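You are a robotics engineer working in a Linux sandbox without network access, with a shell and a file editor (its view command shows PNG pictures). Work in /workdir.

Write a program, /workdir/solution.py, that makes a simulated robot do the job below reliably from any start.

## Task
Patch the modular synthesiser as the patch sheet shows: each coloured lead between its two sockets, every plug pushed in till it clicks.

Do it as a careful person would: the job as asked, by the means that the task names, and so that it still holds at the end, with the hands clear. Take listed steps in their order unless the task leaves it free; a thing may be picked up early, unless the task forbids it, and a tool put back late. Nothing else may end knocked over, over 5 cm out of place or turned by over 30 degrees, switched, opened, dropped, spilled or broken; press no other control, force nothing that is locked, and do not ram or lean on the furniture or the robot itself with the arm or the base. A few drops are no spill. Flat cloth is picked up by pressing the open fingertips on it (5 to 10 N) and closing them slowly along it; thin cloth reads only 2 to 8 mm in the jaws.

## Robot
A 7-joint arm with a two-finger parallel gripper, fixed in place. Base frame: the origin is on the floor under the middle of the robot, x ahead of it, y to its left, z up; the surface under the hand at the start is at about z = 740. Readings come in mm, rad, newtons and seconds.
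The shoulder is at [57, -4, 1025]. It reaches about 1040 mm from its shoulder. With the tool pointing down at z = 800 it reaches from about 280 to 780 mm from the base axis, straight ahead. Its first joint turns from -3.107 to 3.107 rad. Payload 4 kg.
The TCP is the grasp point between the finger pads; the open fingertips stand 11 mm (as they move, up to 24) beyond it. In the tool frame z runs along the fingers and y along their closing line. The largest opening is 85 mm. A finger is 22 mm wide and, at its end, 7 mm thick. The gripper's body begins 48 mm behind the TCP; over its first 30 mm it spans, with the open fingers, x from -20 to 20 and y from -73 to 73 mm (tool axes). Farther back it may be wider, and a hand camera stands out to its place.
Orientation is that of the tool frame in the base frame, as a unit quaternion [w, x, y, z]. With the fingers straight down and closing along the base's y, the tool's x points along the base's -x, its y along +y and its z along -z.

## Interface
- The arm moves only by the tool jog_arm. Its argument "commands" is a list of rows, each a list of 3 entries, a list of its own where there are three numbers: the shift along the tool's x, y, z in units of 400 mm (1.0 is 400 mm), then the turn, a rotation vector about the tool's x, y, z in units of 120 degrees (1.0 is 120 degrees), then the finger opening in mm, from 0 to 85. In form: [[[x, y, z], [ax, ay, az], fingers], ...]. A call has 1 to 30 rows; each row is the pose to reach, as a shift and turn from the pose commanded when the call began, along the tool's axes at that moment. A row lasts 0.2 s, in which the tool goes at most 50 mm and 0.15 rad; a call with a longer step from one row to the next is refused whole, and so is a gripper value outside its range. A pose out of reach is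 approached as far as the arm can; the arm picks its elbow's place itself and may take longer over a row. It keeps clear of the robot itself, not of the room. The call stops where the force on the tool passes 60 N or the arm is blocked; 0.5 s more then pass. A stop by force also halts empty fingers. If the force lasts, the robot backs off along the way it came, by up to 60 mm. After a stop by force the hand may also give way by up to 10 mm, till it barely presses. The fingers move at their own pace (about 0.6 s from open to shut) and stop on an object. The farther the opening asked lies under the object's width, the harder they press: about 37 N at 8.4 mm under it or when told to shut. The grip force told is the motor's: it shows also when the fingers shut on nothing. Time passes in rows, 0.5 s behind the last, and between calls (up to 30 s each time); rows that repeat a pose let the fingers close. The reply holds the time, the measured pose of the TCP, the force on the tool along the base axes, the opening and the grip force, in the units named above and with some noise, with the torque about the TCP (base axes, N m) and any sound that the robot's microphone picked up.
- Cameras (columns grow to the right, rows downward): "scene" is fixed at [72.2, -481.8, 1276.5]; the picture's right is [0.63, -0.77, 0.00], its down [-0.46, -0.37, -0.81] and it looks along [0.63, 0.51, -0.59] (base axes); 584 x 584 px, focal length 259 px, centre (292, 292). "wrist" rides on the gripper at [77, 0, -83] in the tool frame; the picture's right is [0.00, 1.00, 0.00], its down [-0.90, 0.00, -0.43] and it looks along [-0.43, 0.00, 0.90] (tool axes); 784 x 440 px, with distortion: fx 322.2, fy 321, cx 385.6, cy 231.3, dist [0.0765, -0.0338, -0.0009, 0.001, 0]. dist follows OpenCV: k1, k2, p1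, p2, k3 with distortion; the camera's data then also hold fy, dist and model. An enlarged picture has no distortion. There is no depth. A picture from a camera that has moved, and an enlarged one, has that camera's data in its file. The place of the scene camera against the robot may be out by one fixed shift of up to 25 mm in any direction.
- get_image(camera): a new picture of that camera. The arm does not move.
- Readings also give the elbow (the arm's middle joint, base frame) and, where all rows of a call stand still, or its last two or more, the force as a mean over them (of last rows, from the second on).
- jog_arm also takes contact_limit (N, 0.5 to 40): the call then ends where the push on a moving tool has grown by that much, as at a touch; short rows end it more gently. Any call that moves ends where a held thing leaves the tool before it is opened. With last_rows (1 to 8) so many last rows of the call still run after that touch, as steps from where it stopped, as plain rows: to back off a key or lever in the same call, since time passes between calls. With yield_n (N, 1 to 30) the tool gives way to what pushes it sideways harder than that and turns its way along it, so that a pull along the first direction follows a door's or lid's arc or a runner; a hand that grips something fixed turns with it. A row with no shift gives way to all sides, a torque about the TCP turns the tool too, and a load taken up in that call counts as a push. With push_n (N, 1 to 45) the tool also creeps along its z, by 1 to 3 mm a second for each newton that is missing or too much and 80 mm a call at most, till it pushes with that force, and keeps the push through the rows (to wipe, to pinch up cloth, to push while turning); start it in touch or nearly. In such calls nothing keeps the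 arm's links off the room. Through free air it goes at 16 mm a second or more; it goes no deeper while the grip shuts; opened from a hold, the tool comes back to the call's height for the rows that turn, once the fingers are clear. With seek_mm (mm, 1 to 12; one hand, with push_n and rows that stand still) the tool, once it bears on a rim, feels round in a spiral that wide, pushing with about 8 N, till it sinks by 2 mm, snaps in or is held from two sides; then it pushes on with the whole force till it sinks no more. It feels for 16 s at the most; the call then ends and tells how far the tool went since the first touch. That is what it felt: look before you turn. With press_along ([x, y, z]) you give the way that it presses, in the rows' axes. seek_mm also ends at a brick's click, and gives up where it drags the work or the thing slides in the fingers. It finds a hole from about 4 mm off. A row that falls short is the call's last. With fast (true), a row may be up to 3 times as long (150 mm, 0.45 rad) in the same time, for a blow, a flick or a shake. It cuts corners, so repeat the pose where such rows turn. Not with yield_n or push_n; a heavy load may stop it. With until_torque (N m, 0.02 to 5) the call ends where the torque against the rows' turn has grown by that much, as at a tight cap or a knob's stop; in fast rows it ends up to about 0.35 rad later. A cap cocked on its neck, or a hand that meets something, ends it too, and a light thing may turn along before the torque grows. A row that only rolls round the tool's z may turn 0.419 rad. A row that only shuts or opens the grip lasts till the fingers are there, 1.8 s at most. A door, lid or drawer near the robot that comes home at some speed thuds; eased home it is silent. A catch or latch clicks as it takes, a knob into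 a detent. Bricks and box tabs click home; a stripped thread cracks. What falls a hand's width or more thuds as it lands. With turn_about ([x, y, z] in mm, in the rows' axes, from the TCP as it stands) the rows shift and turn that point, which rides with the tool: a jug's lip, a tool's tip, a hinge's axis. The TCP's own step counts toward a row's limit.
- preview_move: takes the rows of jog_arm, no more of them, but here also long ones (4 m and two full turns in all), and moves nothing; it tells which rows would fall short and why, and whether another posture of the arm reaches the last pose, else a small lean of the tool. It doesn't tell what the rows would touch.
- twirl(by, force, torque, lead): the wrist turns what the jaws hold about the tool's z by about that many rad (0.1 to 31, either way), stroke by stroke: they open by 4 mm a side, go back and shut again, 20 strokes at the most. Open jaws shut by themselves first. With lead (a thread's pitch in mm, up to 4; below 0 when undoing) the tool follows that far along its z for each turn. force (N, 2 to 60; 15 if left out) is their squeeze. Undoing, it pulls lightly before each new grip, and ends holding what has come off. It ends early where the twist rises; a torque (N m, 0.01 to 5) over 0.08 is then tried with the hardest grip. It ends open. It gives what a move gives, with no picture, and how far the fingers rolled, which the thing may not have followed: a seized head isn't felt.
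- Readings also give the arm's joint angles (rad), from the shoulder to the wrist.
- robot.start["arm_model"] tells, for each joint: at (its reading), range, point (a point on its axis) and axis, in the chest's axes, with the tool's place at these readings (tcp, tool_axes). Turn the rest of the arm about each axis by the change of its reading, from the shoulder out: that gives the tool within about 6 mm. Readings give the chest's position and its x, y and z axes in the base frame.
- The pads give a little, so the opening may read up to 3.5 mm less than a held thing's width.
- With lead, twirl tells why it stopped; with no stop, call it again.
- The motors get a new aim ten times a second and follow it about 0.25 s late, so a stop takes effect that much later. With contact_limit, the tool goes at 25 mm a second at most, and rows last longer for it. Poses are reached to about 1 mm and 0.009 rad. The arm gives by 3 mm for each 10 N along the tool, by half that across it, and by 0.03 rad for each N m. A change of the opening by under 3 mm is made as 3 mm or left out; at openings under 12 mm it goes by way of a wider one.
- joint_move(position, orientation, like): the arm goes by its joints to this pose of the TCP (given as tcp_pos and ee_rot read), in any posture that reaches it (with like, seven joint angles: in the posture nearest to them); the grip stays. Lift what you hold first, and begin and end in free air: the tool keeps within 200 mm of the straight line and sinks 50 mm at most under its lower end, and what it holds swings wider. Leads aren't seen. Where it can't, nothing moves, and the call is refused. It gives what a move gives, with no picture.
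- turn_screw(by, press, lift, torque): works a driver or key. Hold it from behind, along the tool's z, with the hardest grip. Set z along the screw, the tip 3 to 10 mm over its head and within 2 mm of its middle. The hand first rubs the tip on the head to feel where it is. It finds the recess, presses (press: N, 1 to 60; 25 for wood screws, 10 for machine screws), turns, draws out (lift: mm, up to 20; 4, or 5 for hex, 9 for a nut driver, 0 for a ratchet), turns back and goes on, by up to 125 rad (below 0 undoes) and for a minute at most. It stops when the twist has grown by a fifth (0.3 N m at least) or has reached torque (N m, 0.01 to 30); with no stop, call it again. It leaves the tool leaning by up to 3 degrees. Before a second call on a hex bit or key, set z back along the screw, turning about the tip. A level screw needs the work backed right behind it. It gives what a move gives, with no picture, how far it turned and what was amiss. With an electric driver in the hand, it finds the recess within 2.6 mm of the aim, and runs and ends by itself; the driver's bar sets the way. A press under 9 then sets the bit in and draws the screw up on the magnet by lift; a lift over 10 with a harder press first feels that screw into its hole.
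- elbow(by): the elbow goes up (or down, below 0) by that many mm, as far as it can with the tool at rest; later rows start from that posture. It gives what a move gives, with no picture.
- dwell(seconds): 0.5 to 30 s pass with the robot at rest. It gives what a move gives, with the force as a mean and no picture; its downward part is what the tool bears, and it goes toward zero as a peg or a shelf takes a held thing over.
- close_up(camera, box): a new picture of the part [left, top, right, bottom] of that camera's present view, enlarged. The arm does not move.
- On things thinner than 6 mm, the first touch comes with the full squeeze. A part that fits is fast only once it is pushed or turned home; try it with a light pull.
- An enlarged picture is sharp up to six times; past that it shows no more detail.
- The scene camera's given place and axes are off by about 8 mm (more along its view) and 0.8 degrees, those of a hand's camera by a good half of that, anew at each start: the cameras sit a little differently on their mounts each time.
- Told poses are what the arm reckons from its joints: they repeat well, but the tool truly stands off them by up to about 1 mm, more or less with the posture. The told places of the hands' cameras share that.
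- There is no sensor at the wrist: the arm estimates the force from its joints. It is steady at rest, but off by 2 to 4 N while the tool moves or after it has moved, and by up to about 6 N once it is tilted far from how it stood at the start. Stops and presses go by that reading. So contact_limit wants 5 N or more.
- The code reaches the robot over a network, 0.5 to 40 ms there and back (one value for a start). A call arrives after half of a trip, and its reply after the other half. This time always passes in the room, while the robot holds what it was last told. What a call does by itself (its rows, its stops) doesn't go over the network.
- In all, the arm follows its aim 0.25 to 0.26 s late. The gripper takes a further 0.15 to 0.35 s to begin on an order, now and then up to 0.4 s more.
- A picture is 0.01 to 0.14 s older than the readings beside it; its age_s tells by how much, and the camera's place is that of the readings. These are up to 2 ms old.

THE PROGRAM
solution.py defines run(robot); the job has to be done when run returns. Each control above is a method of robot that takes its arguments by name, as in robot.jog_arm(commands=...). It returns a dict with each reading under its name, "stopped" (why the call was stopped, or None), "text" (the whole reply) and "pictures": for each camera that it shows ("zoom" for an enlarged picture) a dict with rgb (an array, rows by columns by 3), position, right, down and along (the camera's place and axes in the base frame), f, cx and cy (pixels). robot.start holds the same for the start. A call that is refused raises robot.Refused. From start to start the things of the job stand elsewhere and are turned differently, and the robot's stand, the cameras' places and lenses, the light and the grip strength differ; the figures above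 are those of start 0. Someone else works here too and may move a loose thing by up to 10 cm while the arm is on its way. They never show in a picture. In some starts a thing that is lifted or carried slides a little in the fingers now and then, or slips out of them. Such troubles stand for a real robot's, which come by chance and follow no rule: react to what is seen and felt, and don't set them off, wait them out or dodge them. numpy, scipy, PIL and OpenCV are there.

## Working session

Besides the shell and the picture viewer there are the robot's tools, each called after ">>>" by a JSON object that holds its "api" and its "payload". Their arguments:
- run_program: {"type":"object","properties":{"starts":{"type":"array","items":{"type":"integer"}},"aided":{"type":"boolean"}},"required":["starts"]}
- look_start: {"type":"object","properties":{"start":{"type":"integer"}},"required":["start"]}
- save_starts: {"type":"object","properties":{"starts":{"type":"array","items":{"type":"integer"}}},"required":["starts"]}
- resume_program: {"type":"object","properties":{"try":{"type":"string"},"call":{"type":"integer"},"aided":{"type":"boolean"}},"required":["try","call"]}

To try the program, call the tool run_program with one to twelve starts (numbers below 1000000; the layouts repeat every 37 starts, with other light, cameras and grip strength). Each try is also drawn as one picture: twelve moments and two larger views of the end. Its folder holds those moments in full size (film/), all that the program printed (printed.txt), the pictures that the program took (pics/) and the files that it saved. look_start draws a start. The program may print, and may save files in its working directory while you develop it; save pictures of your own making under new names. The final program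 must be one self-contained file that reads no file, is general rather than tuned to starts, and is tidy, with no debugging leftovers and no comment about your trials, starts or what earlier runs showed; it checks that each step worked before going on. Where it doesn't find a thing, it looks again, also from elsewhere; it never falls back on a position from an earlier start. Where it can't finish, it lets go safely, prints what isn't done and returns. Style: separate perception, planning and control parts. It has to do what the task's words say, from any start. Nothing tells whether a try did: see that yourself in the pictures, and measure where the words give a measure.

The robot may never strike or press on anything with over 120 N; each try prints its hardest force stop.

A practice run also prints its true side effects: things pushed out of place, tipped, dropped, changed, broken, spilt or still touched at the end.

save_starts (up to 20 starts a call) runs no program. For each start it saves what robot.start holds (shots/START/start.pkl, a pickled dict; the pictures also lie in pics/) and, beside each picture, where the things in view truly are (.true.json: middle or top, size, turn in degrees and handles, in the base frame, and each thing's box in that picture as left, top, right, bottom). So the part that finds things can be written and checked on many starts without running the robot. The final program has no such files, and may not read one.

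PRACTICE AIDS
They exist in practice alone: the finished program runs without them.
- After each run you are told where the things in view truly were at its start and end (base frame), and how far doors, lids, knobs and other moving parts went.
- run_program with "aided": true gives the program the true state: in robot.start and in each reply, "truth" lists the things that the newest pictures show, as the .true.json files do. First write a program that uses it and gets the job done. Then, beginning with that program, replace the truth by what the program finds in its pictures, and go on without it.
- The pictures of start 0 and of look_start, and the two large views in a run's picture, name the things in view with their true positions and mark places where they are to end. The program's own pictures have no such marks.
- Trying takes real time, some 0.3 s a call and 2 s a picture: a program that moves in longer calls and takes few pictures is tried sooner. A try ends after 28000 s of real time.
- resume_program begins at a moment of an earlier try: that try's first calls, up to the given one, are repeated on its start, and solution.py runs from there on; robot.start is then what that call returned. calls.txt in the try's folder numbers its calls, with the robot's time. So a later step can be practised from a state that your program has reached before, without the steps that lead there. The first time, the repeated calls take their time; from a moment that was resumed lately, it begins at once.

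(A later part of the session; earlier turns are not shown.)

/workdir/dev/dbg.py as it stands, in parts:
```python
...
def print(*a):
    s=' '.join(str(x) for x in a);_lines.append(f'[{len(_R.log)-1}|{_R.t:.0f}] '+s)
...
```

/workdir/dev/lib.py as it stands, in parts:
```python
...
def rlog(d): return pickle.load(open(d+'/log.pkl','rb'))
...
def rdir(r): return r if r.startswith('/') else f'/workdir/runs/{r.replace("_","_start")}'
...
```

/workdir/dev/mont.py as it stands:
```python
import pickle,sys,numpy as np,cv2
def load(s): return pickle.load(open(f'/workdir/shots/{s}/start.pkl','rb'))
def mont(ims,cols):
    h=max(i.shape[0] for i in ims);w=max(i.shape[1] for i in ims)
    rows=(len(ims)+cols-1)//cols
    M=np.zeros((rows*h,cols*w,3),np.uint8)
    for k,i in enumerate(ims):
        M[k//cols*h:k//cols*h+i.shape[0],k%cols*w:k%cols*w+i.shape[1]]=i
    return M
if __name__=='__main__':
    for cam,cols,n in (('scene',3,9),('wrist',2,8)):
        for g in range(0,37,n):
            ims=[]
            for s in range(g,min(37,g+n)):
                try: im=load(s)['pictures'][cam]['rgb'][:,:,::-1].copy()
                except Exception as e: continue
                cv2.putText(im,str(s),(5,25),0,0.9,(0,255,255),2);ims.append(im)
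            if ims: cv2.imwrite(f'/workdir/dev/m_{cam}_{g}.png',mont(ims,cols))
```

```bash
cd /workdir/dev; cat src/80_job.py dbg.py
```

```text
# =============================================================================
# Control: looking
# =============================================================================

# Looks, as (target in desk coordinates, azimuth against the synthesiser's, tilt, distance).
DESK_LOOKS = (((0, 60, 20), 0, 6, 400), ((-370, 50, 0), 20, 0, 400), ((370, 50, 0), -25, 0, 400))
PANEL_LOOKS = (((-60, 0, 57), -45, 22, 340), ((60, 0, 57), 30, 22, 340))
SHEET_LOOKS = (((0, -260, 200), -5, 40, 480), ((0, -260, 200), -20, 35, 420), ((0, -260, 160), 15, 45, 540))
SEARCH_LOOKS = (((-150, 120, 0), -30, 0, 330), ((150, 120, 0), -60, 0, 330),
                ((-480, -20, 0), 0, 15, 430), ((480, -20, 0), -40, 15, 430))

# Looks at a seated plug, as (azimuth against the synthesiser's, tilt, distance).
SOCKET_LOOKS = ((-55, 0, 280), (35, -8, 280))


class GiveUp(Exception):
    """The job cannot go on."""


class Lookout:
    """Takes the hand camera about, and keeps what it has shown."""

    def __init__(self, arm):
        self.arm = arm
        self.kinematics = arm.kinematics
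        self.synth = None
        self.scene = None
        self.views = []
        self.patch = {}

    @property
    def desk_z(self):
        return self.synth.desk_z if self.synth else NOMINAL_DESK_Z

    # ---- going about with empty fingers

    def rise(self):
        pose = self.arm.pose
        if pose.place[2] < self.desk_z + TRAVEL_HEIGHT - 5:
            clear = self.kinematics.within_reach(pose.at_height(max(pose.place[2], self.desk_z + 120)))
            self.arm.follow([clear, overhead(self.kinematics, pose, self.desk_z)])

    def travel(self, pose, posture):
        """Go by the joints; where the arm finds no way, by way of an upright posture."""
        self.rise()
        try:
            self.arm.swing_to(pose, posture)
        except Setback:
            self.arm.swing_to(*self.kinematics.upright(self.kinematics.bearing(pose.place), 0))
            self.arm.swing_to(pose, posture)

    def face(self, target, azimuth, tilt, distance):
        """Point the camera at the target; returns whether the arm got there."""
        pose, postures = reachable_viewpoint(self.kinematics, self.desk_z, target, azimuth, tilt, distance)
        for posture in sorted(postures, key=lambda joints: (100 * self.kinematics.strain(joints)
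                                                            + np.abs(joints - self.arm.joints).sum())):
            try:
                self.travel(pose, posture)
                self.arm.set_opening(WIDE_OPEN)
                return True
            except Setback as setback:
                print("A look failed:", setback)
        return False

    def looks(self, table):
        for target, azimuth, tilt, distance in table:
            if self.face(self.synth.on_desk(target), self.synth.azimuth + azimuth, tilt, distance):
                yield self.arm.view()

    # ---- the synthesiser and its sheet

    def search_synth(self, view):
        """Find the synthesiser in that picture, or else look round for it."""
        bearing = self.kinematics.bearing(self.synth.origin if self.synth else self.arm.pose.place)

        def views():
            if view:
                yield view
            for turn, reach in [*grid((0, -30, 30), (560, 430)), *grid((-60, 60), (520,))]:
                target = self.kinematics.shoulder * (1, 1, 0) + heading(bearing + turn) * reach
                if self.face(target + UP * (self.desk_z + SOCKET_HEIGHT), bearing + turn - 10, 5, 430):
                    yield self.arm.view()

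        for seen in views():
            synth = find_synth(seen, self.synth)
            if synth:
                self.synth = synth
                return
        raise GiveUp("the synthesiser was not found")

    def calibrate(self):
        """Fit the camera's mount and the panel together, from views that agree on where the panel is."""
        for _ in range(3):
            views = list(self.looks(PANEL_LOOKS + DESK_LOOKS[::-1]))
            self.arm.calibration.mount = np.zeros(6)
            synth = self.synth
            for reach in (9, 3.5, 3.5):
                synth, _ = fit_synth(views, synth, reach, height_doubt=10, calibrate=True)
            close = views[:len(PANEL_LOOKS)] + views[-1:]
            if all(count_of(LAMPS, match_marks(view, synth, 2.5)[0]) >= 3 for view in close):
                self.synth = synth
                self.arm.calibration.learn_wood(views, synth)
                return
            self.search_synth(views[-1] if views else None)
        raise GiveUp("the panel could not be measured")

    def read_patch(self):
        for target, azimuth, tilt, distance in SHEET_LOOKS:
            target = self.synth.on_desk(target)
            if self.face(target, self.synth.azimuth + azimuth, tilt, distance):
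                for zoom in (1.7, 1.2):
                    self.patch = read_sheet(self.arm.close_view(target, zoom), self.synth) or {}
                    if self.patch:
                        return
        raise GiveUp("the patch sheet could not be read")

    # ---- the leads

    def look_at_panel(self):
        self.views = list(self.looks(DESK_LOOKS[:1]))
        self.search_synth(self.views[0] if self.views else None)

    def socket_gap(self, number, colour):
        """How far that plug stands out from home, by close looks; None where it is not in the socket."""
        target = self.synth.plug_at(number, colour).place
        views = [self.arm.close_view(target, 2.5) for azimuth, tilt, distance in SOCKET_LOOKS
                 if self.face(target, self.synth.azimuth + azimuth, tilt, distance)]
        return seated_gap(views or self.views, self.synth, number, colour)

    def look_at_leads(self, seated, thorough):
        """Look at the desk: at less where a begun lead's other plug is in sight, at more where plugs are not."""
        colours = list(seated.values())
        edge = self.scene.edge if self.scene else None
        if edge and self.views and not thorough:
            self.scene = Scene.seen_in(self.views, self.synth, seated, edge)
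            if any(np.linalg.norm(plug.place - self.synth.origin) < 330
                   for colour in colours for plug in self.scene.loose[colour]):
                return
        self.views += self.looks(DESK_LOOKS[1:])
        self.scene = Scene.seen_in(self.views, self.synth, seated, edge)
        for look in SEARCH_LOOKS:
            if any(colours.count(colour) + len(self.scene.loose[colour]) < 2 for colour in self.patch):
                self.views += self.looks([look])
                self.scene = Scene.seen_in(self.views, self.synth, seated, self.scene.edge)

    # ---- things near the fingers

    def sight_plug(self, plug, earlier_views):
        """The plug as a close look, and those before it, show it; and the picture."""
        view = self.arm.close_view(plug.place, 2.0)
        found, score = plug_on_desk(view, plug.colour, plug.place)
        if score < 0.3:
            raise Setback(f"the {plug.colour} plug is not where it was seen")
        found, agreement = plug_close_up([*earlier_views, view], found, self.desk_z)
        if agreement < 0.4 or abs(wrap(found.azimuth - plug.azimuth)) > 40:
            raise Setback(f"the {plug.colour} plug does not lie as it was seen")
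        return found, view

    def sight_grip(self, expected):
        """How the plug sits between the fingers, and the picture that shows it."""
        pose = self.arm.pose
        view = self.arm.close_view(pose.to_base(expected.point(-12)), 2.5)
        grip = held_plug(view, pose, expected)
        if grip is None or not self.arm.holds_plug:
            raise Setback(f"the {expected.colour} plug is not held properly")
        return grip, view

    def sight_socket(self, number, view):
        """The panel, shifted to where that socket's ring shows, or else the marks round it."""
        offset = socket_offset(view, self.synth, number)
        if offset is not None:
            return replace(self.synth, origin=self.synth.origin + offset)
        synth, marks = fit_synth([self.arm.view()], self.synth, 3.9, height_doubt=0.5)
        if len(marks) < 4:
            raise Setback("the panel is not where it was seen")
        return synth


# =============================================================================
# Control: handling
# =============================================================================

SEEKING_FORCE, PUSH_FORCES, RESTING_FORCE = 30.0, (30.0, 45.0), 5.0
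TOUCH_LIMIT, CORD_LIMIT = 7.0, 14.0

# The pull at which each stage of a move is stopped; those without one go smoothly instead.
STAGE_LIMITS = {"shift": 9.0, "draw": 9.0, "lift": CORD_LIMIT, "approach": CORD_LIMIT}


class Hand:
    """Picks plugs up, carries them, and pushes them home."""

    def __init__(self, arm, lookout):
        self.arm = arm
        self.lookout = lookout
        self.kinematics = arm.kinematics
        self.trail = []
        self.entered = {}
        self.clicked = set()

    @property
    def synth(self):
        return self.lookout.synth

    # ---- taking and leaving

    def pick_up(self, move):
        """Take the move's plug off the desk; returns the grip."""
        arm, desk_z = self.arm, self.synth.desk_z
        self.lookout.travel(overhead(self.kinematics, move.grasp(desk_z), desk_z), move.posture)
        arm.set_opening(GRASP_OPENING + 12)
        views = []
        for i in range(len(CLOSE_LOOKS)):
            arm.follow([close_looks(self.kinematics, move.grasp(desk_z), self.synth)[i]], stride=25.0)
            plug, view = self.lookout.sight_plug(move.plug, views)
            views.append(view)
            move = replace(move, plug=plug)
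        arm.set_opening(GRASP_OPENING)
        self.come_down(move.grasp(desk_z), views)
        grip = move.plug.in_tool(arm.pose)
        self.trail = [arm.pose]
        arm.set_opening(0.0)
        if not arm.holds_plug:
            raise Setback(f"the fingers shut to {arm.width:.1f} mm on the {move.plug.colour} plug")
        return grip

    def come_down(self, grasp, views):
        """Bring the open fingers to a grasp, down where the fewest cords are in the way and then along the plug."""
        def hindrance(pose):
            cords = lead_volume(views, finger_ways(pose, self.synth.desk_z)).any(axis=1).sum()
            return cords + np.linalg.norm(pose.place - grasp.place) / 8

        for pose in sorted(ways_in(self.kinematics, grasp, self.synth), key=hindrance)[:3]:
            self.arm.follow([self.kinematics.within_reach(pose.shifted(UP * 30))], stride=25.0)
            if self.arm.lower_to(pose, TOUCH_LIMIT) < 2.0:
                if pose is not grasp:
                    self.arm.creep([grasp], CORD_LIMIT)
                return
            self.arm.follow([self.arm.pose.shifted(UP * 20)])
        raise Setback("the fingers did not get down beside the plug")

    def let_go(self):
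        """Open the fingers a little and draw them off what they held."""
        self.arm.set_opening(GRASP_OPENING)
        self.trail = []
        pose = self.arm.pose
        self.arm.follow([pose.shifted(unit(UP - pose.axes[:, 2]) * 35)], stride=15.0)

    # ---- carrying

    def carry(self, corners, limit):
        """Take the held plug through the corners, noting the way so that it can be brought back."""
        path = fine_path(self.kinematics, self.arm.pose.turned_near(self.trail[-1].azimuth), corners, 25.0)
        try:
            if limit:
                self.arm.creep(path, limit)
            else:
                self.arm.follow(path, stride=25.0, smoothing=6)
        finally:
            reached = self.arm.pose
            nearest = np.argmin([row_count(reached.turned_near(pose.azimuth), pose, 25.0) for pose in path])
            self.trail += path[:nearest + 1]
        if not self.arm.holds_plug:
            raise Setback("the plug has slipped out of the fingers")

    def bring_back(self):
        """Take the held plug back along its way till it is low over the desk, and set it down there."""
        way = []
        for pose in self.trail[-2::-1] or self.trail:
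            way.append(pose)
            lowered = pose.at_height(self.trail[0].place[2] + 1.5)
            if pose.place[2] < self.synth.desk_z + 60 and clears_things(lowered, GRASP_OPENING, self.synth):
                break
        self.arm.follow(way, stride=25.0)
        self.arm.lower_to(lowered, TOUCH_LIMIT)

    def lay_down(self, move, planner, grip):
        """Lay the held plug before the panel."""
        tilt = np.clip(math.degrees(math.atan2(grip.axis[2], -grip.axis[0])), -10, 30)
        corners = planner.laying_path(move, tilt, self.arm.pose, self.arm.joints)
        if corners is None:
            return self.bring_back()
        self.arm.creep([*corners[:-1], corners[-1].shifted(UP * 30)], CORD_LIMIT)
        self.arm.lower_to(corners[-1], TOUCH_LIMIT)

    # ---- inserting

    def gap(self, number, grip):
        """How far the held plug stands out from home."""
        return (self.synth.socket(number) - grip.in_base(self.arm.pose).point(0)) @ self.synth.inward

    def push_home(self, number, grip):
        """With the pin in its socket, push straight on till the plug clicks."""
        clicks = self.arm.clicks
        for force in PUSH_FORCES:
            self.arm.press(self.synth.inward, force)
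            if self.arm.clicks > clicks:
                self.clicked.add(number)
                break
        self.arm.press(self.synth.inward, RESTING_FORCE)

    def insert(self, number, grip):
        """From before the socket, bring the pin into it and push it home."""
        arm, inward = self.arm, self.synth.inward
        for _ in range(3):
            for gap in (PIN_LENGTH + 23, PIN_LENGTH + 3):
                grip, view = self.lookout.sight_grip(grip)
                pose = inserting_pose(self.kinematics, self.lookout.sight_socket(number, view), grip, number, gap)
                if pose is None:
                    raise Setback("the plug has turned too far in the fingers")
                arm.creep([pose], CORD_LIMIT)
            clicks = arm.clicks
            arm.press(inward, SEEKING_FORCE, seek_mm=4)
            travelled = (arm.pose.place - pose.place) @ inward
            if arm.clicks > clicks or travelled > 12:
                self.entered[number] = grip.colour
                if arm.clicks > clicks:
                    return self.clicked.add(number)
                arm.jog([pose.shifted(inward * (travelled - 1))] * 2)
                return self.push_home(number, grip)
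            arm.follow([pose.shifted(-inward * (STANDOFF - PIN_LENGTH))], stride=10.0)
        raise Setback(f"the pin did not find socket {number}")

    # ---- whole steps

    def make(self, move, planner):
        """Make a move; where it fails, put the plug down before the Setback goes on."""
        grip, stage = self.pick_up(move), None
        try:
            self.carry([self.kinematics.within_reach(self.trail[0].shifted(UP * 25))], CORD_LIMIT)
            grip, _ = self.lookout.sight_grip(grip)
            if move.socket and not inserting_pose(self.kinematics, self.synth, grip, move.socket, STANDOFF):
                raise Setback("the plug sits too far turned in the fingers")
            start = self.arm.pose.turned_near(self.trail[-1].azimuth)
            for stage, corners in move.stages(self.synth, self.kinematics, start, grip).items():
                if stage == "lower":
                    self.arm.lower_to(corners[-1].shifted(UP), TOUCH_LIMIT)
                else:
                    self.carry(corners, STAGE_LIMITS.get(stage))
            if move.socket:
                self.insert(move.socket, grip)
        except Setback:
            if self.arm.holds_something and move.socket not in self.entered:
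                if stage in ("cross", "lay", "approach"):
                    self.lay_down(move, planner, grip)
                else:
                    self.bring_back()
            raise
        self.let_go()

    def press_again(self, number, gap):
        """Take hold of a plug that is in its socket but not home, and push it on."""
        colour = self.entered[number]
        level = lying_plug(colour, np.zeros(3), 0, 0)
        for tilt in (22.0, 27.0, 18.0, 14.0):
            grip = level.in_tool(grasp_pose(level, tilt, False, 0).shifted(np.array([-3.0, 0, -3.0])))
            pose = holding(grip, self.synth.plug_at(number, colour, max(gap, 0.0)))
            way = approach_from_above(self.kinematics, self.synth.desk_z,
                                      [pose.shifted(UP * 45), pose, pose.shifted(self.synth.inward * (gap + 6))])
            if way:
                self.lookout.travel(*way)
                self.arm.set_opening(GRASP_OPENING)
                self.arm.follow([pose.shifted(UP * 45)], stride=25.0)
                self.arm.lower_to(pose, TOUCH_LIMIT)
                self.arm.set_opening(0.0)
                if not self.arm.holds_plug:
                    raise Setback(f"the fingers did not get hold of the plug in socket {number}")
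                self.push_home(number, grip)
                return self.let_go()
        raise Setback(f"the plug in socket {number} is out of reach")

    def hop(self, side):
        """Lift that end of the case a little and set it down farther back, so that its foot steps over a cord."""
        arm = self.arm
        for grasp in cheek_grasps(self.synth, side):
            way = approach_from_above(self.kinematics, self.synth.desk_z,
                                      [grasp.shifted(UP * 20), grasp, *hop_path(self.synth, side, grasp)])
            if way:
                self.lookout.travel(*way)
                arm.set_opening(GRASP_OPENING)
                arm.follow([grasp.shifted(UP * 10)])
                arm.jog(resampled([arm.pose.turned_near(grasp.azimuth), grasp.shifted(-UP * 8)], 2), contact_limit=6)
                arm.set_opening(0.0)
                if abs(arm.width - CHEEK_WIDTH) > 3:
                    raise Setback("the fingers did not get hold of the case")
                arm.jog(hop_path(self.synth, side, arm.pose))
                return self.let_go()
        raise Setback("the end of the case is out of reach")

    def get_clear(self):
        try:
            if self.arm.opening == 0:
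                self.let_go()
            self.lookout.rise()
        except Setback as setback:
            print("The hand could not be drawn back:", setback)


# =============================================================================
# Control: the job
# =============================================================================

MOST_ROUNDS, MOST_IDLE_ROUNDS = 50, 16
MOST_TIGHTENINGS, MOST_HOPS, MOST_PRESSES = 2, 2, 3
HOME_GAP = 6.0


class Job:
    """Looks, lets the planner choose a move, makes it, and looks again, till every plug is home."""

    def __init__(self, robot):
        self.arm = Arm(robot)
        self.lookout = Lookout(self.arm)
        self.hand = Hand(self.arm, self.lookout)
        self.start_view = View(robot.start["pictures"]["wrist"], self.arm.calibration)
        self.gaps = {}
        self.failures = []
        self.snagged = set()
        self.shifts = collections.Counter()
        self.presses = collections.Counter()
        self.tightenings = collections.Counter()
        self.hops = 0

    def is_home(self, number):
        tried = number in self.hand.clicked or self.presses[number]
        return tried and self.gaps.get(number, math.inf) < HOME_GAP

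    def unfinished(self):
        """The sockets that do not yet have their plug home, with the colour that belongs there."""
        return {number: colour for colour, sockets in self.lookout.patch.items() for number in sockets
                if not self.is_home(number)}

    def check_sockets(self):
        """Measure how far each plug that was put in stands out; where there is doubt, look closely."""
        self.lookout.look_at_panel()
        for number, colour in list(self.hand.entered.items()):
            gap = seated_gap(self.lookout.views, self.lookout.synth, number, colour)
            if gap is None or gap > HOME_GAP or number not in self.hand.clicked:
                gap = self.lookout.socket_gap(number, colour)
            if gap is None:
                del self.hand.entered[number]
                self.hand.clicked.discard(number)
            self.gaps[number] = math.inf if gap is None else gap

    def unhook(self, planner, colour, side):
        """The next step in freeing a cord that may lie round a foot of the case."""
        if self.tightenings[colour] < MOST_TIGHTENINGS and self.lookout.scene.slack(colour, side) > 35:
            self.tightenings[colour] += 1
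            _, move = planner.first_possible(planner.tightening_moves(colour, side))
            if move:
                return self.hand.make(move, planner)
        self.hops += 1
        self.tightenings[colour] = MOST_TIGHTENINGS - 1
        self.snagged.discard(colour)
        self.hand.hop(side)

    def one_step(self, thorough):
        """Do the next step towards the patch."""
        for number in self.hand.entered:
            if not self.is_home(number) and self.presses[number] < MOST_PRESSES:
                self.presses[number] += 1
                return self.hand.press_again(number, self.gaps[number])
        self.lookout.look_at_leads(dict(self.hand.entered), thorough)
        scene = self.lookout.scene
        planner = Planner(scene, self.lookout.patch, self.arm.kinematics, self.failures, self.shifts)
        if self.hops < MOST_HOPS and len(self.hand.entered) % 2 == 0:
            for colour in sorted(planner.waiting):
                side = scene.ringed_foot(colour, 25.0 if colour in self.snagged else 6.0)
                if side:
                    return self.unhook(planner, colour, side)
        move = planner.next_move()
        if move is None:
            raise Setback("no loose plug can be taken")
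        self.shifts[move.plug.colour] += move.socket is None
        try:
            self.hand.make(move, planner)
        except Setback as setback:
            self.failures.append(move.plug)
            if isinstance(setback, Contact):
                self.snagged.add(move.plug.colour)
            raise

    def work(self):
        self.lookout.search_synth(self.start_view)
        self.lookout.calibrate()
        self.lookout.read_patch()
        fewest, idle_rounds, thorough = math.inf, 0, True
        for _ in range(MOST_ROUNDS):
            self.check_sockets()
            left = len(self.unfinished())
            if not left:
                return
            idle_rounds = 0 if left < fewest else idle_rounds + 1
            fewest = min(fewest, left)
            if idle_rounds > MOST_IDLE_ROUNDS:
                break
            try:
                self.one_step(thorough)
                thorough = False
            except Setback as setback:
                print("Setback:", setback)
                self.hand.get_clear()
                thorough = True
        raise GiveUp("too many steps failed")


def run(robot):
    job = Job(robot)
    try:
        job.work()
        print("Patched:", ", ".join(f"{colour} {a} to {b}" for colour, (a, b) in job.lookout.patch.items()))
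    except (GiveUp, Setback) as reason:
        job.hand.get_clear()
        left = ", ".join(f"{colour} in socket {number}" for number, colour in job.unfinished().items())
        print(f"Stopped, as {reason}. Not done: {left or 'the whole patch'}.")


# ---- development wrapper
import time as _time, pickle as _pickle, traceback as _tb
_lines=[]
_print=print
def print(*a):
    s=' '.join(str(x) for x in a);_lines.append(f'[{len(_R.log)-1}|{_R.t:.0f}] '+s)
class _Rec:
    def __init__(s,robot): s._r=robot;s.start=robot.start;s.Refused=robot.Refused;s.log=[('start',{},s._strip(robot.start))];s.t=0;s.truth={}
    def _strip(s,r):
        r=dict(r);r['pictures']={c:{k:v for k,v in p.items() if k!='rgb'} for c,p in r.get('pictures',{}).items()};return r
    def __getattr__(s,name):
        f=getattr(s._r,name)
        def g(**kw):
            r=f(**kw);s.log.append((name,kw,s._strip(r)));s.t=r.get('t',s.t)
            x=[l for l in r.get('text','').splitlines() if l.startswith(('heard','stopped','the tool went'))]
            if x: print('   ~',name,' | '.join(x)[:170])
            return r
        return g
def _sy(): return _J.lookout.synth
def _fmt(x):
    d=_sy().desk_coordinates
    if isinstance(x,Move):
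        return f'{x.plug.colour}@{d(x.plug.place).round()} az{wrap(x.plug.azimuth-_sy().azimuth):.0f} tilt{x.tilt} f{int(x.flipped)} -> {x.socket or d(x.goal.place).round()} park{None if x.park is None else d(x.park)[:2].round()} turn{x.turn:.0f}'+(f' draw{x.draw:.0f}' if x.draw else '')
    if isinstance(x,Plug): return f'{x.place.round(1)} th{math.degrees(math.atan2(x.axis[2],-x.axis[0])):.1f}'
    if isinstance(x,float): return f'{x:.1f}'
    if isinstance(x,Planner): return ''
    return str(x)
def _trace(cls,name,before=False):
    f=getattr(cls,name)
    def g(j,*a,**k):
        if before: print(name,*[_fmt(x) for x in a])
        r=f(j,*a,**k)
        d=_sy().desk_coordinates
        if name=='look_at_leads':
            _states.append((len(_R.log)-1,j.synth.origin,j.synth.azimuth,j.arm.calibration.mount.copy(),j.arm.calibration.wood,j.scene.edge))
            _scenes.append((len(_R.log)-1,{**j.scene.__dict__,'synth':(j.synth.origin,j.synth.azimuth),'loose':{c:[(p.place,p.axis) for p in ps] for c,ps in j.scene.loose.items()},'maps':{c:cv2.imencode('.png',(m*255).astype(np.uint8))[1] for c,m in j.scene.maps.items()}},[(p.colour,p.place,p.axis) for p in _J.failures]))
            print('survey',len(j.scene.seated),' '.join(f'{c[0]}({d(p.place)[0]:.0f},{d(p.place)[1]:.0f},{wrap(p.azimuth-j.synth.azimuth):.0f})' for c,ps in j.scene.loose.items() for p in ps))
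            if len(_states)>=_MAXROUNDS: raise GiveUp('round limit of the test')
        elif name=='check_sockets': print('  gaps',{n:round(float(g_),1) for n,g_ in j.gaps.items()})
        elif name=='sight_plug': print('  plug',d(r[0].place).round(1),f'az{wrap(r[0].azimuth-j.synth.azimuth):.1f} p{r[0].pitch:.1f}')
        elif name=='sight_socket': print('  socket',((r.origin-j.synth.origin)@j.synth.panel_axes).round(1))
        elif name=='lower_to':
            if r>2: print('  lowered short by',_fmt(r))
        elif name=='socket_gap': print('  socket_gap',*a,_fmt(r))
        elif not before: print(' ',name,_fmt(r[0] if isinstance(r,tuple) else r))
        return r
    setattr(cls,name,g)
_states=[];_scenes=[];_MAXROUNDS=99
for _n in ('look_at_leads','sight_plug','sight_grip','sight_socket','socket_gap'): _trace(Lookout,_n)
_trace(Job,'check_sockets');_trace(Arm,'lower_to');_trace(Job,'unhook',True)
for _n in ('make','press_again','push_home','hop','bring_back','lay_down'): _trace(Hand,_n,True)
_init=Job.__init__
def _init2(s,robot):
    global _J
    _J=s;_init(s,robot)
Job.__init__=_init2
_run=run
def run(robot):
    global _R
    _R=_Rec(robot);t0=_time.time();np.set_printoptions(suppress=True)
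    try: _run(_R)
    except Exception: print(_tb.format_exc())
    finally:
        _pickle.dump(_R.log,open('log.pkl','wb'));_pickle.dump(_states,open('states.pkl','wb'));_pickle.dump(_scenes,open('scenes.pkl','wb'))
        open('trace.txt','w').write('\n'.join(_lines)+'\n')
        _print(_lines[-1][-300:],'| setbacks',sum('Setback:' in l for l in _lines),'| real',round(_time.time()-t0))
```

```bash
cd /workdir/dev; cat lib.py sh.py tr.sh q.py offplan.py why.py; ls ../; ls ../*/ | head -60
```

```text
import glob,pickle,json,time,sys
_src=''.join(open(f).read() for f in sorted(glob.glob('/workdir/dev/src/*.py')))
open('/workdir/dev/built.py','w').write(_src)
sys.path.insert(0,'/workdir/dev')
from built import *
from mont import mont,load
np.set_printoptions(suppress=True,precision=2,linewidth=170)
def things(s):
    T={}
    for c in ('scene','wrist'):
        for t in json.load(open(f'/workdir/shots/{s}/pics/000_{c}.true.json'))['things']: T[(t['name'],tuple(t['centre']))]=t
    return list(T.values())
def true_plug(t):
    a=direction(t['yaw']-90,t['tilt']-90);return Plug(t['name'].split()[0],np.array(t['centre'])-14*a,a)
def true_synth(T):
    for t in T:
        if t['name'].startswith('mod'): return Synth(np.array(t['centre'])-61.6*heading(t['yaw']+90)-7*UP,t['yaw']+90)
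def pic(f):
    j=json.load(open(f[:-4]+'.json'));j['rgb']=cv2.imread(f)[:,:,::-1].copy();return j
def rlog(d): return pickle.load(open(d+'/log.pkl','rb'))
def run_views(d,cal,kind='wrist'):
    return [View(pic(f),cal) for f in sorted(glob.glob(f'{d}/pics/*_{kind}.png'))]
def survey_of(d):
    cal=Calibration();V=run_views(d,cal)[:7]
    sy=next(s for s in map(find_synth,V) if s)
    for reach in (9,3.5,3.5): sy,m=fit_synth(V,sy,reach,10,True)
    cal.learn_wood(V,sy);return cal,V,sy
def rdir(r): return r if r.startswith('/') else f'/workdir/runs/{r.replace("_","_start")}'
def run_pics(d):
    L=rlog(d);F=sorted((f for f in glob.glob(d+'/pics/*.png') if not f.split('/')[-1].startswith('000')),key=lambda f:int(f.split('/')[-1].split('_')[0]))
    return dict(zip([i for i,x in enumerate(L) if x[0] in('get_image','close_up')],F))
def pose_at(L,i):
    r=next(x[2] for x in L[i::-1] if 'tcp_pos' in x[2]);w,x,y,z=r['ee_rot']
    return Pose.from_axes(r['tcp_pos'],Rotation.from_quat([x,y,z,w]).as_matrix())
def state_at(d,i):
    S=pickle.load(open(d+'/states.pkl','rb'));s=([x for x in S if x[0]<=i] or S[:1])[-1]
    cal=Calibration();cal.mount=s[3];cal.wood=s[4];return cal,Synth(s[1],s[2]),s[5]
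def view_at(d,i): return View(pic(run_pics(d)[i]),state_at(d,i)[0])
def truth_at(L,i):
    T=L[i][2].get('truth',[]);return T['things'] if isinstance(T,dict) else T
# sh.py cols scale run:call,call ...   (nearest picture at or before each call)
from lib import *
ims=[];sc=float(sys.argv[2])
for a in sys.argv[3:]:
    r,cs=a.split(':');P=run_pics(rdir(r))
    for c in cs.split(','):
        k=max(i for i in P if i<=int(c));im=cv2.resize(cv2.imread(P[k]),None,fx=sc,fy=sc,interpolation=cv2.INTER_AREA)
        cv2.putText(im,f'{r}:{k}',(5,16),0,0.5,(0,255,255),1);ims.append(im)
cv2.imwrite('/workdir/dev/o.png',mont(ims,int(sys.argv[1])))
#!/bin/bash
# short trace
for r in "$@"; do echo "== $r"; grep -vE '\]   (plug|sight_grip|socket )' /workdir/runs/${r/_/_start}/trace.txt | sed -E 's/; the commanded pose.*//; s/the force on the tool changed by as much as was asked/CONTACT/; s/it sank and bears again, or is held from two sides/sank/; s/the tool went since the first touch/went/; s/stopped in row [0-9]+: //; s/   ~ jog_arm/ ~/; s/[\x27]//g; s/\. +/ /g; s/parkNone //' | awk '/went:.*snap.*sank/{next} /gaps/{ if ($0 !~ /: ([4-9]|[1-9][0-9]|inf)/) next; } /survey/{ if (!ENVIRON["S"]) next } {print}' | cut -c1-170; done
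from lib import *
d=rdir(sys.argv[1]);L=rlog(d);a,b=map(int,sys.argv[2].split('-'))
for i in range(a,b+1):
    n,kw,r=L[i]
    if 'tcp_pos' not in r: print(i,n);continue
    cal,sy,e=state_at(d,i);p=pose_at(L,i)
    print(i,n,f"t{r['t']:.1f}",sy.desk_coordinates(p.place).round(0),f'az{wrap(p.azimuth-sy.azimuth):.0f} ti{p.tilt:.0f} le{p.lean:.0f}','F',(np.array(r['ft_force'])@sy.desk_axes).round(1),'w',r['width'],'j',np.array(r['joint angles']).round(2),{k:v for k,v in kw.items() if k not in('commands','position','orientation','like','press_along')},len(kw.get('commands',[])),(r['stopped'] or '')[:60])
from off import *
def fmt(sy,x):
    d=sy.desk_coordinates
    return f'{x.plug.colour[0]}({d(x.plug.place)[0]:.0f},{d(x.plug.place)[1]:.0f},{wrap(x.plug.azimuth-sy.azimuth):.0f})t{x.tilt:.0f}{"f"*x.flipped}>'+(f'{x.socket}' if x.socket else f'({d(x.goal.place)[0]:.0f},{d(x.goal.place)[1]:.0f})')+('' if x.park is None else 'LR'[int(d(x.park)[0]>RINGS[x.socket-1,0])])+('' if x.draw is None else 'd')+f'/{x.turn:.0f}'
for s in map(int,sys.argv[1:] if __name__=="__main__" else []):
    if syn(s) is None: continue
    t=time.time();K=kin(s);left=set(true_leads(s));seated={};out=[]
    while left:
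        sc=true_scene(s,left,dict(seated));P=Planner(sc,PATCH,K,History());sy=sc.synth
        ring=[(c,sc.ringed_foot(c,6)) for c in left if sc.ringed_foot(c,6)]
        if ring and not out:
            m=P.tightening_move(*ring[0]);side=ring[0][1]
            ok=[g.tilt for g in cheek_grasps(sy,side) if approach_from_above(K,740,[g.shifted(UP*20),g,*hop_path(sy,side,g,46)])][:1]
            out.append('RING '+(fmt(sy,m) if m else 'NONE')+f' slack{sc.slack(*ring[0]):.0f} hop{[int(o) for o in ok]}')
        c=next(c for c in P.lead_order() if c in left);m=P.next_move()
        if m is None: out.append('NONE '+c);break
        if m.plug.colour!=c: out.append('SKIP '+c)
        c=m.plug.colour;out.append(fmt(sy,m));left.discard(c);seated.update({n:c for n in PATCH[c]})
    print(s,' '.join(out),f'[{time.time()-t:.0f}s]',flush=True)
from off import *
import offplan
s=int(sys.argv[1]);c=sys.argv[2];left=set(sys.argv[2:]);K=kin(s)
seated={n:k for k in PATCH if k not in left for n in PATCH[k]}
sc=true_scene(s,left,seated);P=Planner(sc,PATCH,K,[],collections.Counter());sy=sc.synth
print('edge w',sc.edge_margin(sy.on_desk((0,0,0))),[ (p.socket,p.side,round(k,1)) for k,p in P.parkings(c)])
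for p in sc.loose[c]: print(sy.desk_coordinates(p.place),round(wrap(p.azimuth-sy.azimuth)),'r',round(np.linalg.norm((p.place-K.shoulder)[:2])),'psi',round(wrap(p.azimuth-K.bearing(p.place))),[t for t in INSERTING_TILTS if P.can_grasp(p,t)],round(P.grasp_cost(p,4),1))
for k,m in cheapest(P.inserting_moves(c),8): print(round(k,1),offplan.fmt(sy,m),bool(rehearsed(m,sy,K)))
for k,m in cheapest(P.shifting_moves(c),4): print(round(k,1),offplan.fmt(sy,m),bool(rehearsed(m,sy,K)))
def explain(move):
    grasp=move.grasp(sy.desk_z);grip=move.plug.in_tool(grasp);entry=overhead(K,grasp,sy.desk_z)
    sh=wrap(move.goal.azimuth-move.plug.azimuth);ps=K.postures(entry);print('postures',len(ps))
    for turn in [sh]+([sh-math.copysign(360,sh)] if move.socket else []):
        for j in ps:
            t=replace(move,turn=turn);st=t.stages(sy,K,grasp,grip)
            path=fine_path(K,entry,[*close_looks(K,grasp,sy),grasp,*itertools.chain(*st.values())],40)
            for i,p in enumerate(path):
                n=K.step(j,p);ok=clears_things(p,PLUG_WIDTH,sy,1.0)
                if n is None or not ok: print(' turn',round(turn),i,len(path),'clear',ok,sy.desk_coordinates(p.place).round(),round(p.azimuth-sy.azimuth),round(p.tilt),round(p.lean),j);break
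                j=n
            else: print(' turn',round(turn),'ok')
for k,m in (cheapest(P.inserting_moves(c),1) or cheapest(P.shifting_moves(c),2)): explain(m)
dev
pics
runs
shots
solution.py
start0
../dev/:
a.txt
b.txt
base.py
built.py
cal0.npy
cal0.pkl
dbg.py
ev.py
ex1.py
ex2.py
ex3.py
ex4.py
exlib.py
exp.py
exp_feet.py
exp_lift.py
geo.py
kin.py
lay.py
lib.py
logwrap.py
m_scene_0.png
m_scene_18.png
m_scene_27.png
m_scene_36.png
m_scene_9.png
m_wrist_0.png
m_wrist_16.png
m_wrist_24.png
m_wrist_32.png
m_wrist_8.png
mk.sh
mont.py
o.png
o2.png
off.py
offplan.py
p1.png
p3.png
p32.png
p36.png
p4.png
q.py
sh.py
show.py
src
src_v1
synths.pkl
t.py
t2.py
tr.sh
why.py

../pics/:

../runs/:
002_start1
004_start0
005_start0
```

```bash
cd /workdir/dev; ./tr.sh 015_1 | tail -40; cat off.py; ls ../runs ../runs/015_start1
```

```text
[151|386] Setback: CONTACT
[163|418] unhook  red 1
[163|418] hop 1
[167|439]  ~ CONTACT
[187|498] make yellow@[-434 99 7.] az140 tilt18.0 f0 -> 8 park[-256 100.] turn220 
[215|585] make yellow@[-109 118 7.] az76 tilt0.0 f0 -> [-158 130 7.] turn0 
[235|641] make yellow@[-159 124 7.] az81 tilt18.0 f0 -> 2 turn279 
[255|695]  ~ went: [11.2, 11.6, -10.7] | sank
[255|695] Setback: jog_arm was refused: row 1 steps farther than a row can; nothing moved
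[265|721]   socket_gap 2 yellow 3.6
[265|721] press_again 2 3.6
[270|746] push_home 2 [-1.4  0 18.8] th22.0
[283|780]   socket_gap 2 yellow 4.1
[283|780]   gaps {4: 2.0, 6: 1.6, 7: 0.1, 10: 2.9, 8: 0.9, 2: 4.1}
[295|822] make red@[150 143 7.] az-11 tilt18.0 f0 -> 5 park[-304 100.] turn11 
[318|892]  ~ went: [3.9, 5.6, -4.1]
[319|893] push_home 5 [ 4 -0.2 18.6] th19.4
[333|928]   socket_gap 2 yellow 3.6
[337|955]   socket_gap 5 red 7.5
[337|955]   gaps {4: 2.0, 6: 2.8, 7: 0.7, 10: 0.4, 8: -1.7, 2: 3.6, 5: 7.5}
[337|955] press_again 5 7.5
[342|978] push_home 5 [-1.4  0 18.8] th22.0
[343|981]  ~ heard: snap
[354|1010]   socket_gap 2 yellow 4.0
[354|1010]   gaps {4: 2.3, 6: 3.5, 7: 1.1, 10: 2.6, 8: 3.2, 2: 4.0, 5: 1.8}
[354|1010] make red@[-199 92 7.] az106 tilt0.0 f0 -> [-248 104 7.] turn0 
[378|1070]   socket_gap 2 yellow 4.3
[378|1070]   gaps {4: 1.3, 6: 3.6, 7: 1.9, 10: 2.3, 8: -1.3, 2: 4.3, 5: 2.3}
[378|1070] make red@[-249 105 7.] az110 tilt22.0 f0 -> 1 turn250 
[408|1138]   socket_gap 2 yellow 3.9
[408|1138]   gaps {4: 2.3, 6: 4.3, 7: 0.5, 10: 2.9, 8: -0.8, 2: 3.9, 5: 2.6, 1: 0.7}
[412|1160] make purple@[474 -26 7.] az163 tilt0.0 f0 -> [447 70 7.] turn0 
[436|1220]   socket_gap 2 yellow 3.7
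[440|1242] make purple@[449 69 7.] az154 tilt18.0 f0 -> 9 park[340 100.] turn-154 
[471|1343]   socket_gap 2 yellow 4.0
[471|1343]   gaps {4: 2.9, 6: 4.1, 7: -0.2, 10: 1.5, 8: 4.3, 2: 4.0, 5: 1.9, 1: 0.7, 9: -1.6}
[471|1343] make purple@[285 99 7.] az-62 tilt18.0 f0 -> 11 turn62 
[500|1419]   socket_gap 2 yellow 4.2
[500|1419]   gaps {4: 1.3, 6: 4.4, 7: 1.7, 10: 4.1, 8: -0.1, 2: 4.2, 5: 2.4, 1: 1.2, 9: -0.9, 11: 1.3}
[500|1419] Patched: red 1 to 5, yellow 2 to 8, blue 4 to 6, green 7 to 10, purple 9 to 11
from lib import *
S=pickle.load(open('synths.pkl','rb'))
PATCH={'red':(1,5),'yellow':(2,8),'blue':(4,6),'green':(7,10),'purple':(9,11)}
def syn(s):
    sy=true_synth(things(s))
    if sy is None and s in S: sy=Synth(S[s][0]*(1,1,0)+UP*797,S[s][1])
    return sy
def kin(s): return Kinematics(pickle.load(open(f'/workdir/shots/{s}/start.pkl','rb')))
def true_leads(s):
    T=things(s);out={}
    for t in T:
        if not t['name'].endswith('lead'): continue
        c=t['name'].split()[0];P=[true_plug(x) for x in T if x['name']==c+' synthesiser plug']
        k=np.array(t['corners']);near=k[np.argsort(-k[:,2])[:2]];far=k[np.argsort(-k[:,2])[2:]]
        if len(P)<2:
            a=P[0].axis if P else unit((near.mean(0)-far.mean(0))*(1,1,0))
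            P=[lying_plug(c,q+a*22,azimuth_of(a),740) for q in near]
        out[c]=P
    return out
def true_scene(s,colours=None,seated=None):
    sy=syn(s);loose=true_leads(s);maps={}
    for c in LEAD_CHROMA:
        if c not in loose or (colours and c not in colours): loose[c]=[]
        m=np.zeros((len(DESK_FRONT),len(DESK_RIGHT)),np.float32);P=loose[c]
        px=lambda p:tuple(int(v) for v in ((sy.desk_coordinates(p)[:2]-(DESK_RIGHT[0],DESK_FRONT[0]))/DESK_CELL).round())
        if P:
            n=CORD_LENGTH[c]/2-30;ends=[p.point(BOOT_END+n) for p in P];apex=np.mean(ends,0)-P[0].axis*20
            for p,e in zip(P,ends):
                cv2.line(m,px(p.point(9)),px(p.point(31)),1,6);cv2.line(m,px(p.point(31)),px(e),1,2);cv2.line(m,px(e),px(apex),1,2)
        m*=sy.case_distance(sy.on_desk(desk_grid(3.)))>2
        maps[c]=m
    x0=EDGE_X(s)
    return Scene(sy,(np.array([x0,0,740.]),np.array([-1.,0,0])),seated or {},loose,maps)
def EDGE_X(s):
    sy=syn(s);return min([sy.on_desk((0,200,0))[0]]+[p.point(-30)[0]-15 for P in true_leads(s).values() for p in P])
../runs:
002_start1
004_start0
005_start0
006_start0
007_start1
007_start13
007_start14
007_start2
007_start24
007_start7
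008_start13
008_start2
009_start1
009_start13
009_start2
009_start24
010_start13
011_start13
012_start13
012_start18
013_start13
014_start13
014_start24
015_start0
015_start1
015_start13
015_start14

../runs/015_start1:
calls.txt
film
film.png
log.pkl
pics
printed.txt
scenes.pkl
solution.py
states.pkl
trace.txt
```

```bash
cd /workdir/dev; rm -f o.png; python sh.py 3 0.7 015_1:246,250,253,263,265,318; python q.py 015_1 314-321
```

```text
314 jog_arm t872.2 [-54.  51. 117.] az0 ti-17 le0 F [-0.   2.4  1.4] w 14.5 j [ 0.69  1.07 -0.91  1.11  0.61  1.53  2.46] {'contact_limit': 14.0} 2 
315 close_up
316 get_image
317 jog_arm t873.8 [-55.  35. 106.] az0 ti-17 le-0 F [ 0.2 -0.1  1.2] w 14.5 j [ 0.72  1.11 -0.89  1.02  0.62  1.56  2.49] {'contact_limit': 14.0} 2 
318 jog_arm t891.9 [-56.  17.  93.] az3 ti-18 le-3 F [-5.8 11.3  0.4] w 14.5 j [ 0.8   1.17 -0.84  0.88  0.65  1.64  2.56] {'push_n': 30.0, 'seek_mm': 4} 10 
319 jog_arm t892.9 [-54.  17.  93.] az0 ti-17 le0 F [-7.3  8.1 -2.4] w 14.5 j [ 0.74  1.15 -0.87  0.94  0.62  1.58  2.54] {} 2 
320 jog_arm t895.4 [-55.  16.  93.] az0 ti-18 le-0 F [-3.5 27.4  9.6] w 14.5 j [ 0.76  1.17 -0.86  0.89  0.62  1.61  2.55] {'push_n': 30.0} 10 
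321 jog_arm t897.9 [-55.  -0.  86.] az0 ti-19 le-0 F [-2.3 38.1 22.7] w 14.5 j [ 0.79  1.22 -0.84  0.77  0.63  1.67  2.6 ] {'push_n': 45.0} 10 
```

View /workdir/dev/o.png

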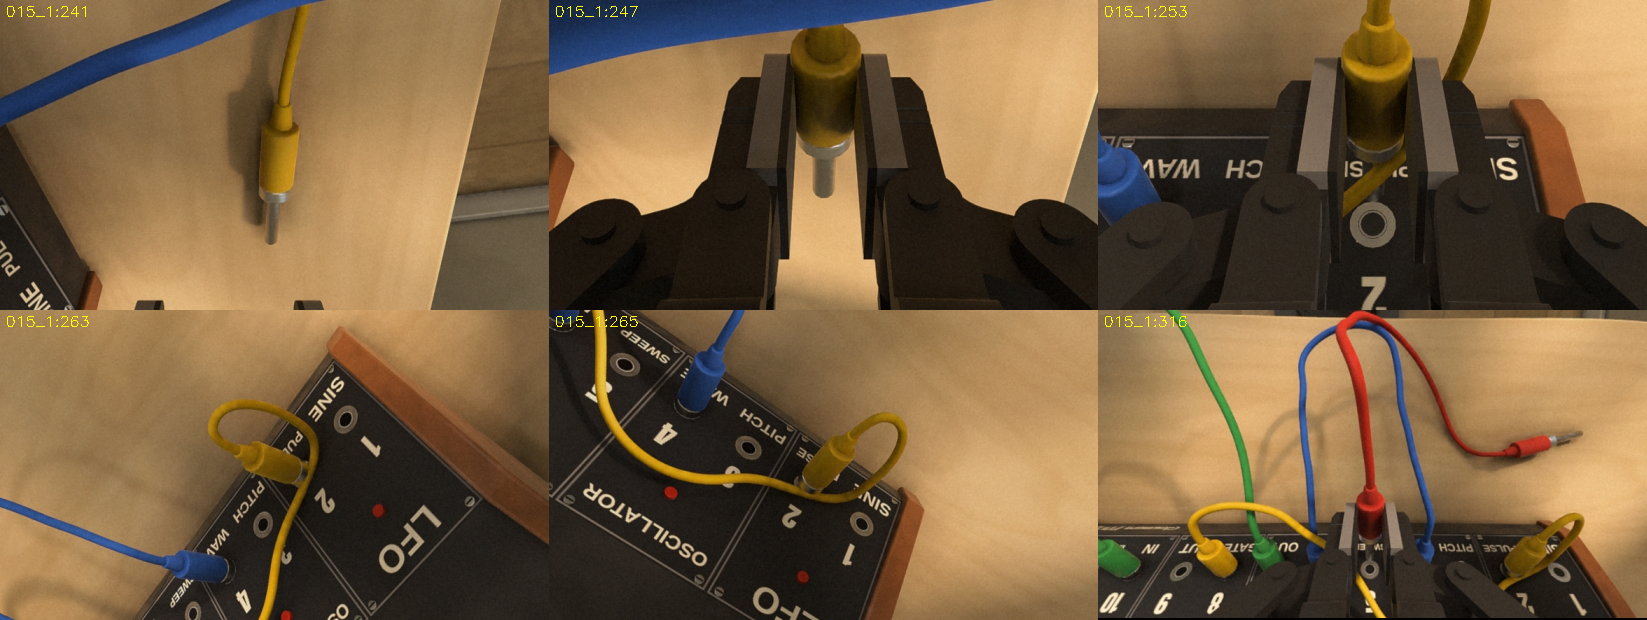

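```bash
cd /workdir/dev; ./tr.sh 015_14 | head -40; ./tr.sh 015_0 | grep -n -B2 -A1 "fell short"
```

```text
== 015_14
[20|58] unhook  red 1
[20|58] make red@[231 109 7.] az-177 tilt0.0 f0 -> [460 94 7.] turn68 
[46|115] unhook  red 1
[46|115] hop 1
[50|137]  ~ CONTACT
[63|174] make blue@[ 20 139 7.] az-83 tilt18.0 f0 -> 6 park[-268 96.] turn83 
[90|242] make blue@[-203 109 7.] az65 tilt18.0 f0 -> 4 turn-65 
[114|301] A look failed: the arm fell short of a pose
[117|303] A look failed: the arm fell short of a pose
[120|305] A look failed: the arm fell short of a pose
[123|307] A look failed: the arm fell short of a pose
[126|310] A look failed: the arm fell short of a pose
[129|312] A look failed: the arm fell short of a pose
[132|314] A look failed: the arm fell short of a pose
[135|316] A look failed: the arm fell short of a pose
[138|318] A look failed: the arm fell short of a pose
[141|320] A look failed: the arm fell short of a pose
[144|322] A look failed: the arm fell short of a pose
[147|324] A look failed: the arm fell short of a pose
[150|327] A look failed: the arm fell short of a pose
[153|329] The hand could not be drawn back: the arm fell short of a pose
[153|329] Stopped, as the synthesiser was not found Not done: red in socket 1, red in socket 5, yellow in socket 2, yellow in socket 8, blue in socket 4, green in socket 
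2-[18|65] make green@[-171 114 7.] az154 tilt18.0 f0 -> 7 park[268 100.] turn-154 draw130 
3-[47|147] make green@[201 114 7.] az-66 tilt22.0 f0 -> 10 turn66 
4:[70|201] Setback: the arm fell short of a pose
5-[78|228] make purple@[349 83 7.] az-158 tilt18.0 f0 -> 9 park[340 100.] turn-202 
```

```bash
cd /workdir/dev; python q.py 015_14 107-115;  python q.py 015_0 66-72; python - <<'E'
from lib import *
L=rlog(rdir('015_14'));print(L[113][2]['text'][:900]);print(L[113][2]['tcp_pos'])
L=rlog(rdir('015_0'));print(L[69][2]['text'][:900])
E
```

```text
107 close_up
108 jog_arm t287.3 [-89.  34. 110.] az0 ti-17 le-0 F [ 0.7 -0.8 -0.5] w 14.4 j [ 1.58  0.96  0.81  1.24 -0.64  1.51 -3.01] {'contact_limit': 14.0} 2 
109 jog_arm t295.0 [-89.   2.  86.] az1 ti-27 le-1 F [1.1 1.3 1.1] w 14.4 j [ 1.45  1.18  0.83  0.85 -0.73  1.82 -3.08] {'push_n': 30.0, 'seek_mm': 4} 10 stopped in row 10: it sank and bears again, or is held from 
110 jog_arm t296.1 [-89.   1.  86.] az1 ti-27 le-1 F [-0.2 -0.3 -0.4] w 24.4 j [ 1.45  1.19  0.83  0.84 -0.73  1.82 -3.08] {} 2 
111 jog_arm t297.6 [-90.  -7. 120.] az1 ti-27 le-1 F [-0.  -1.1 -0.7] w 24.4 j [ 1.46  1.21  1.02  0.76 -0.87  1.96 -3.06] {} 5 
112 jog_arm t299.5 [-89.  -7. 204.] az1 ti16 le6 F [-0.5  0.7 -0.1] w 24.4 j [ 1.97  0.74  1.29  1.68 -0.96  1.09 -2.7 ] {} 9 
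113 jog_arm t300.2 [-89.  -7. 203.] az1 ti16 le6 F [-0.8  0.3 -0.6] w 24.4 j [ 1.97  0.74  1.29  1.68 -0.95  1.09 -2.7 ] {} 2 
114 jog_arm t300.9 [-89.  -7. 203.] az1 ti16 le6 F [-0.8  0.3 -0.6] w 24.4 j [ 1.97  0.74  1.29  1.68 -0.95  1.09 -2.7 ] {} 2 
115 jog_arm t301.7 [-89.  -7. 203.] az1 ti16 le6 F [-0.8  0.3 -0.6] w 24.4 j [ 1.97  0.74  1.29  1.68 -0.95  1.09 -2.7 ] {} 3 
66 jog_arm t197.4 [124.   6.  89.] az-1 ti-14 le1 F [ 0.8  2.  -1. ] w 14.5 j [-0.36  1.4  -1.4   0.58  1.3   1.87  3.08] {'push_n': 30.0, 'seek_mm': 4} 10 stopped in row 10: it sank and bears again, or is held from 
67 jog_arm t198.5 [124.   6.  89.] az-1 ti-14 le1 F [ 1.2  1.  -0.9] w 24.4 j [-0.36  1.4  -1.4   0.58  1.3   1.87  3.08] {} 2 
68 jog_arm t199.6 [125.   5.  95.] az-1 ti-14 le1 F [ 0.2  0.  -2. ] w 24.4 j [-0.35  1.49 -1.83  0.56  1.71  2.02  3.06] {} 5 
69 jog_arm t200.5 [124.   6. 109.] az-1 ti-14 le1 F [ 0.4 -1.7 -1.9] w 24.4 j [-0.35  1.48 -1.87  0.57  1.74  2.05  3.05] {} 3 
70 jog_arm t201.2 [124.   5. 112.] az-1 ti-14 le1 F [ 0.8 -0.5 -0.8] w 24.4 j [-0.35  1.45 -1.76  0.56  1.63  2.02  3.06] {} 2 
71 jog_arm t203.3 [124.   5. 215.] az-1 ti29 le-9 F [-0.6 -0.4 -0.7] w 24.4 j [-0.84  1.31 -1.84  1.64  1.73  1.5   2.49] {} 8 
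72 joint_move t206.8 [  0. 154. 304.] az-0 ti6 le0 F [-0.8  0.4 -0.3] w 24.4 j [-0.83  0.74 -1.57  1.54  0.8   1.5   2.58] {} 0 
t: 300.2
tcp_pos: [238.9, 512.8, 946.8]
ee_rot: [0.098, -0.431, 0.891, 0.106]
ft_force: [-0.8, 0.2, -0.6]
moment: [0.34, -0.21, -0.02]
width: 24.4
finger_force: 0.0
joint angles: [1.97, 0.738, 1.286, 1.679, -0.953, 1.093, -2.698]
elbow: [-42.8, 269.2, 1332.1]
out of reach, approached as far as the arm can: row 1 (row 1: the arm would meet the robot's body; short by 11.0 mm and 0.105 rad)
joints allow a turn about the tool's z of: [0.0, -6.283]
chest position: [0.0, -0.2, 1024.7]
chest axes: [[1.0, 0.0, 0.0], [0.0, 1.0, 0.0], [0.0, 0.0, 1.0]]
[238.9, 512.8, 946.8]
t: 200.5
tcp_pos: [671.5, -97.9, 846.4]
ee_rot: [-0.123, -0.068, 0.99, -0.001]
ft_force: [1.7, -0.1, -1.9]
moment: [-0.02, 0.51, -0.09]
width: 24.4
finger_force: 0.1
joint angles: [-0.347, 1.482, -1.866, 0.569, 1.735, 2.047, 3.054]
elbow: [449.2, -155.2, 1068.0]
out of reach, approached as far as the arm can: row 2 (row 2: joint 6, 7 at its end (1 is at the shoulder); short by 15.0 mm and 0.0 rad)
joints allow a turn about the tool's z of: [6.109, 0.0]
chest position: [-0.1, -0.1, 1024.8]
chest axes: [[1.0, 0.0, 0.0], [0.0, 1.0, 0.0], [0.0, 0.0, 1.0]]
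```

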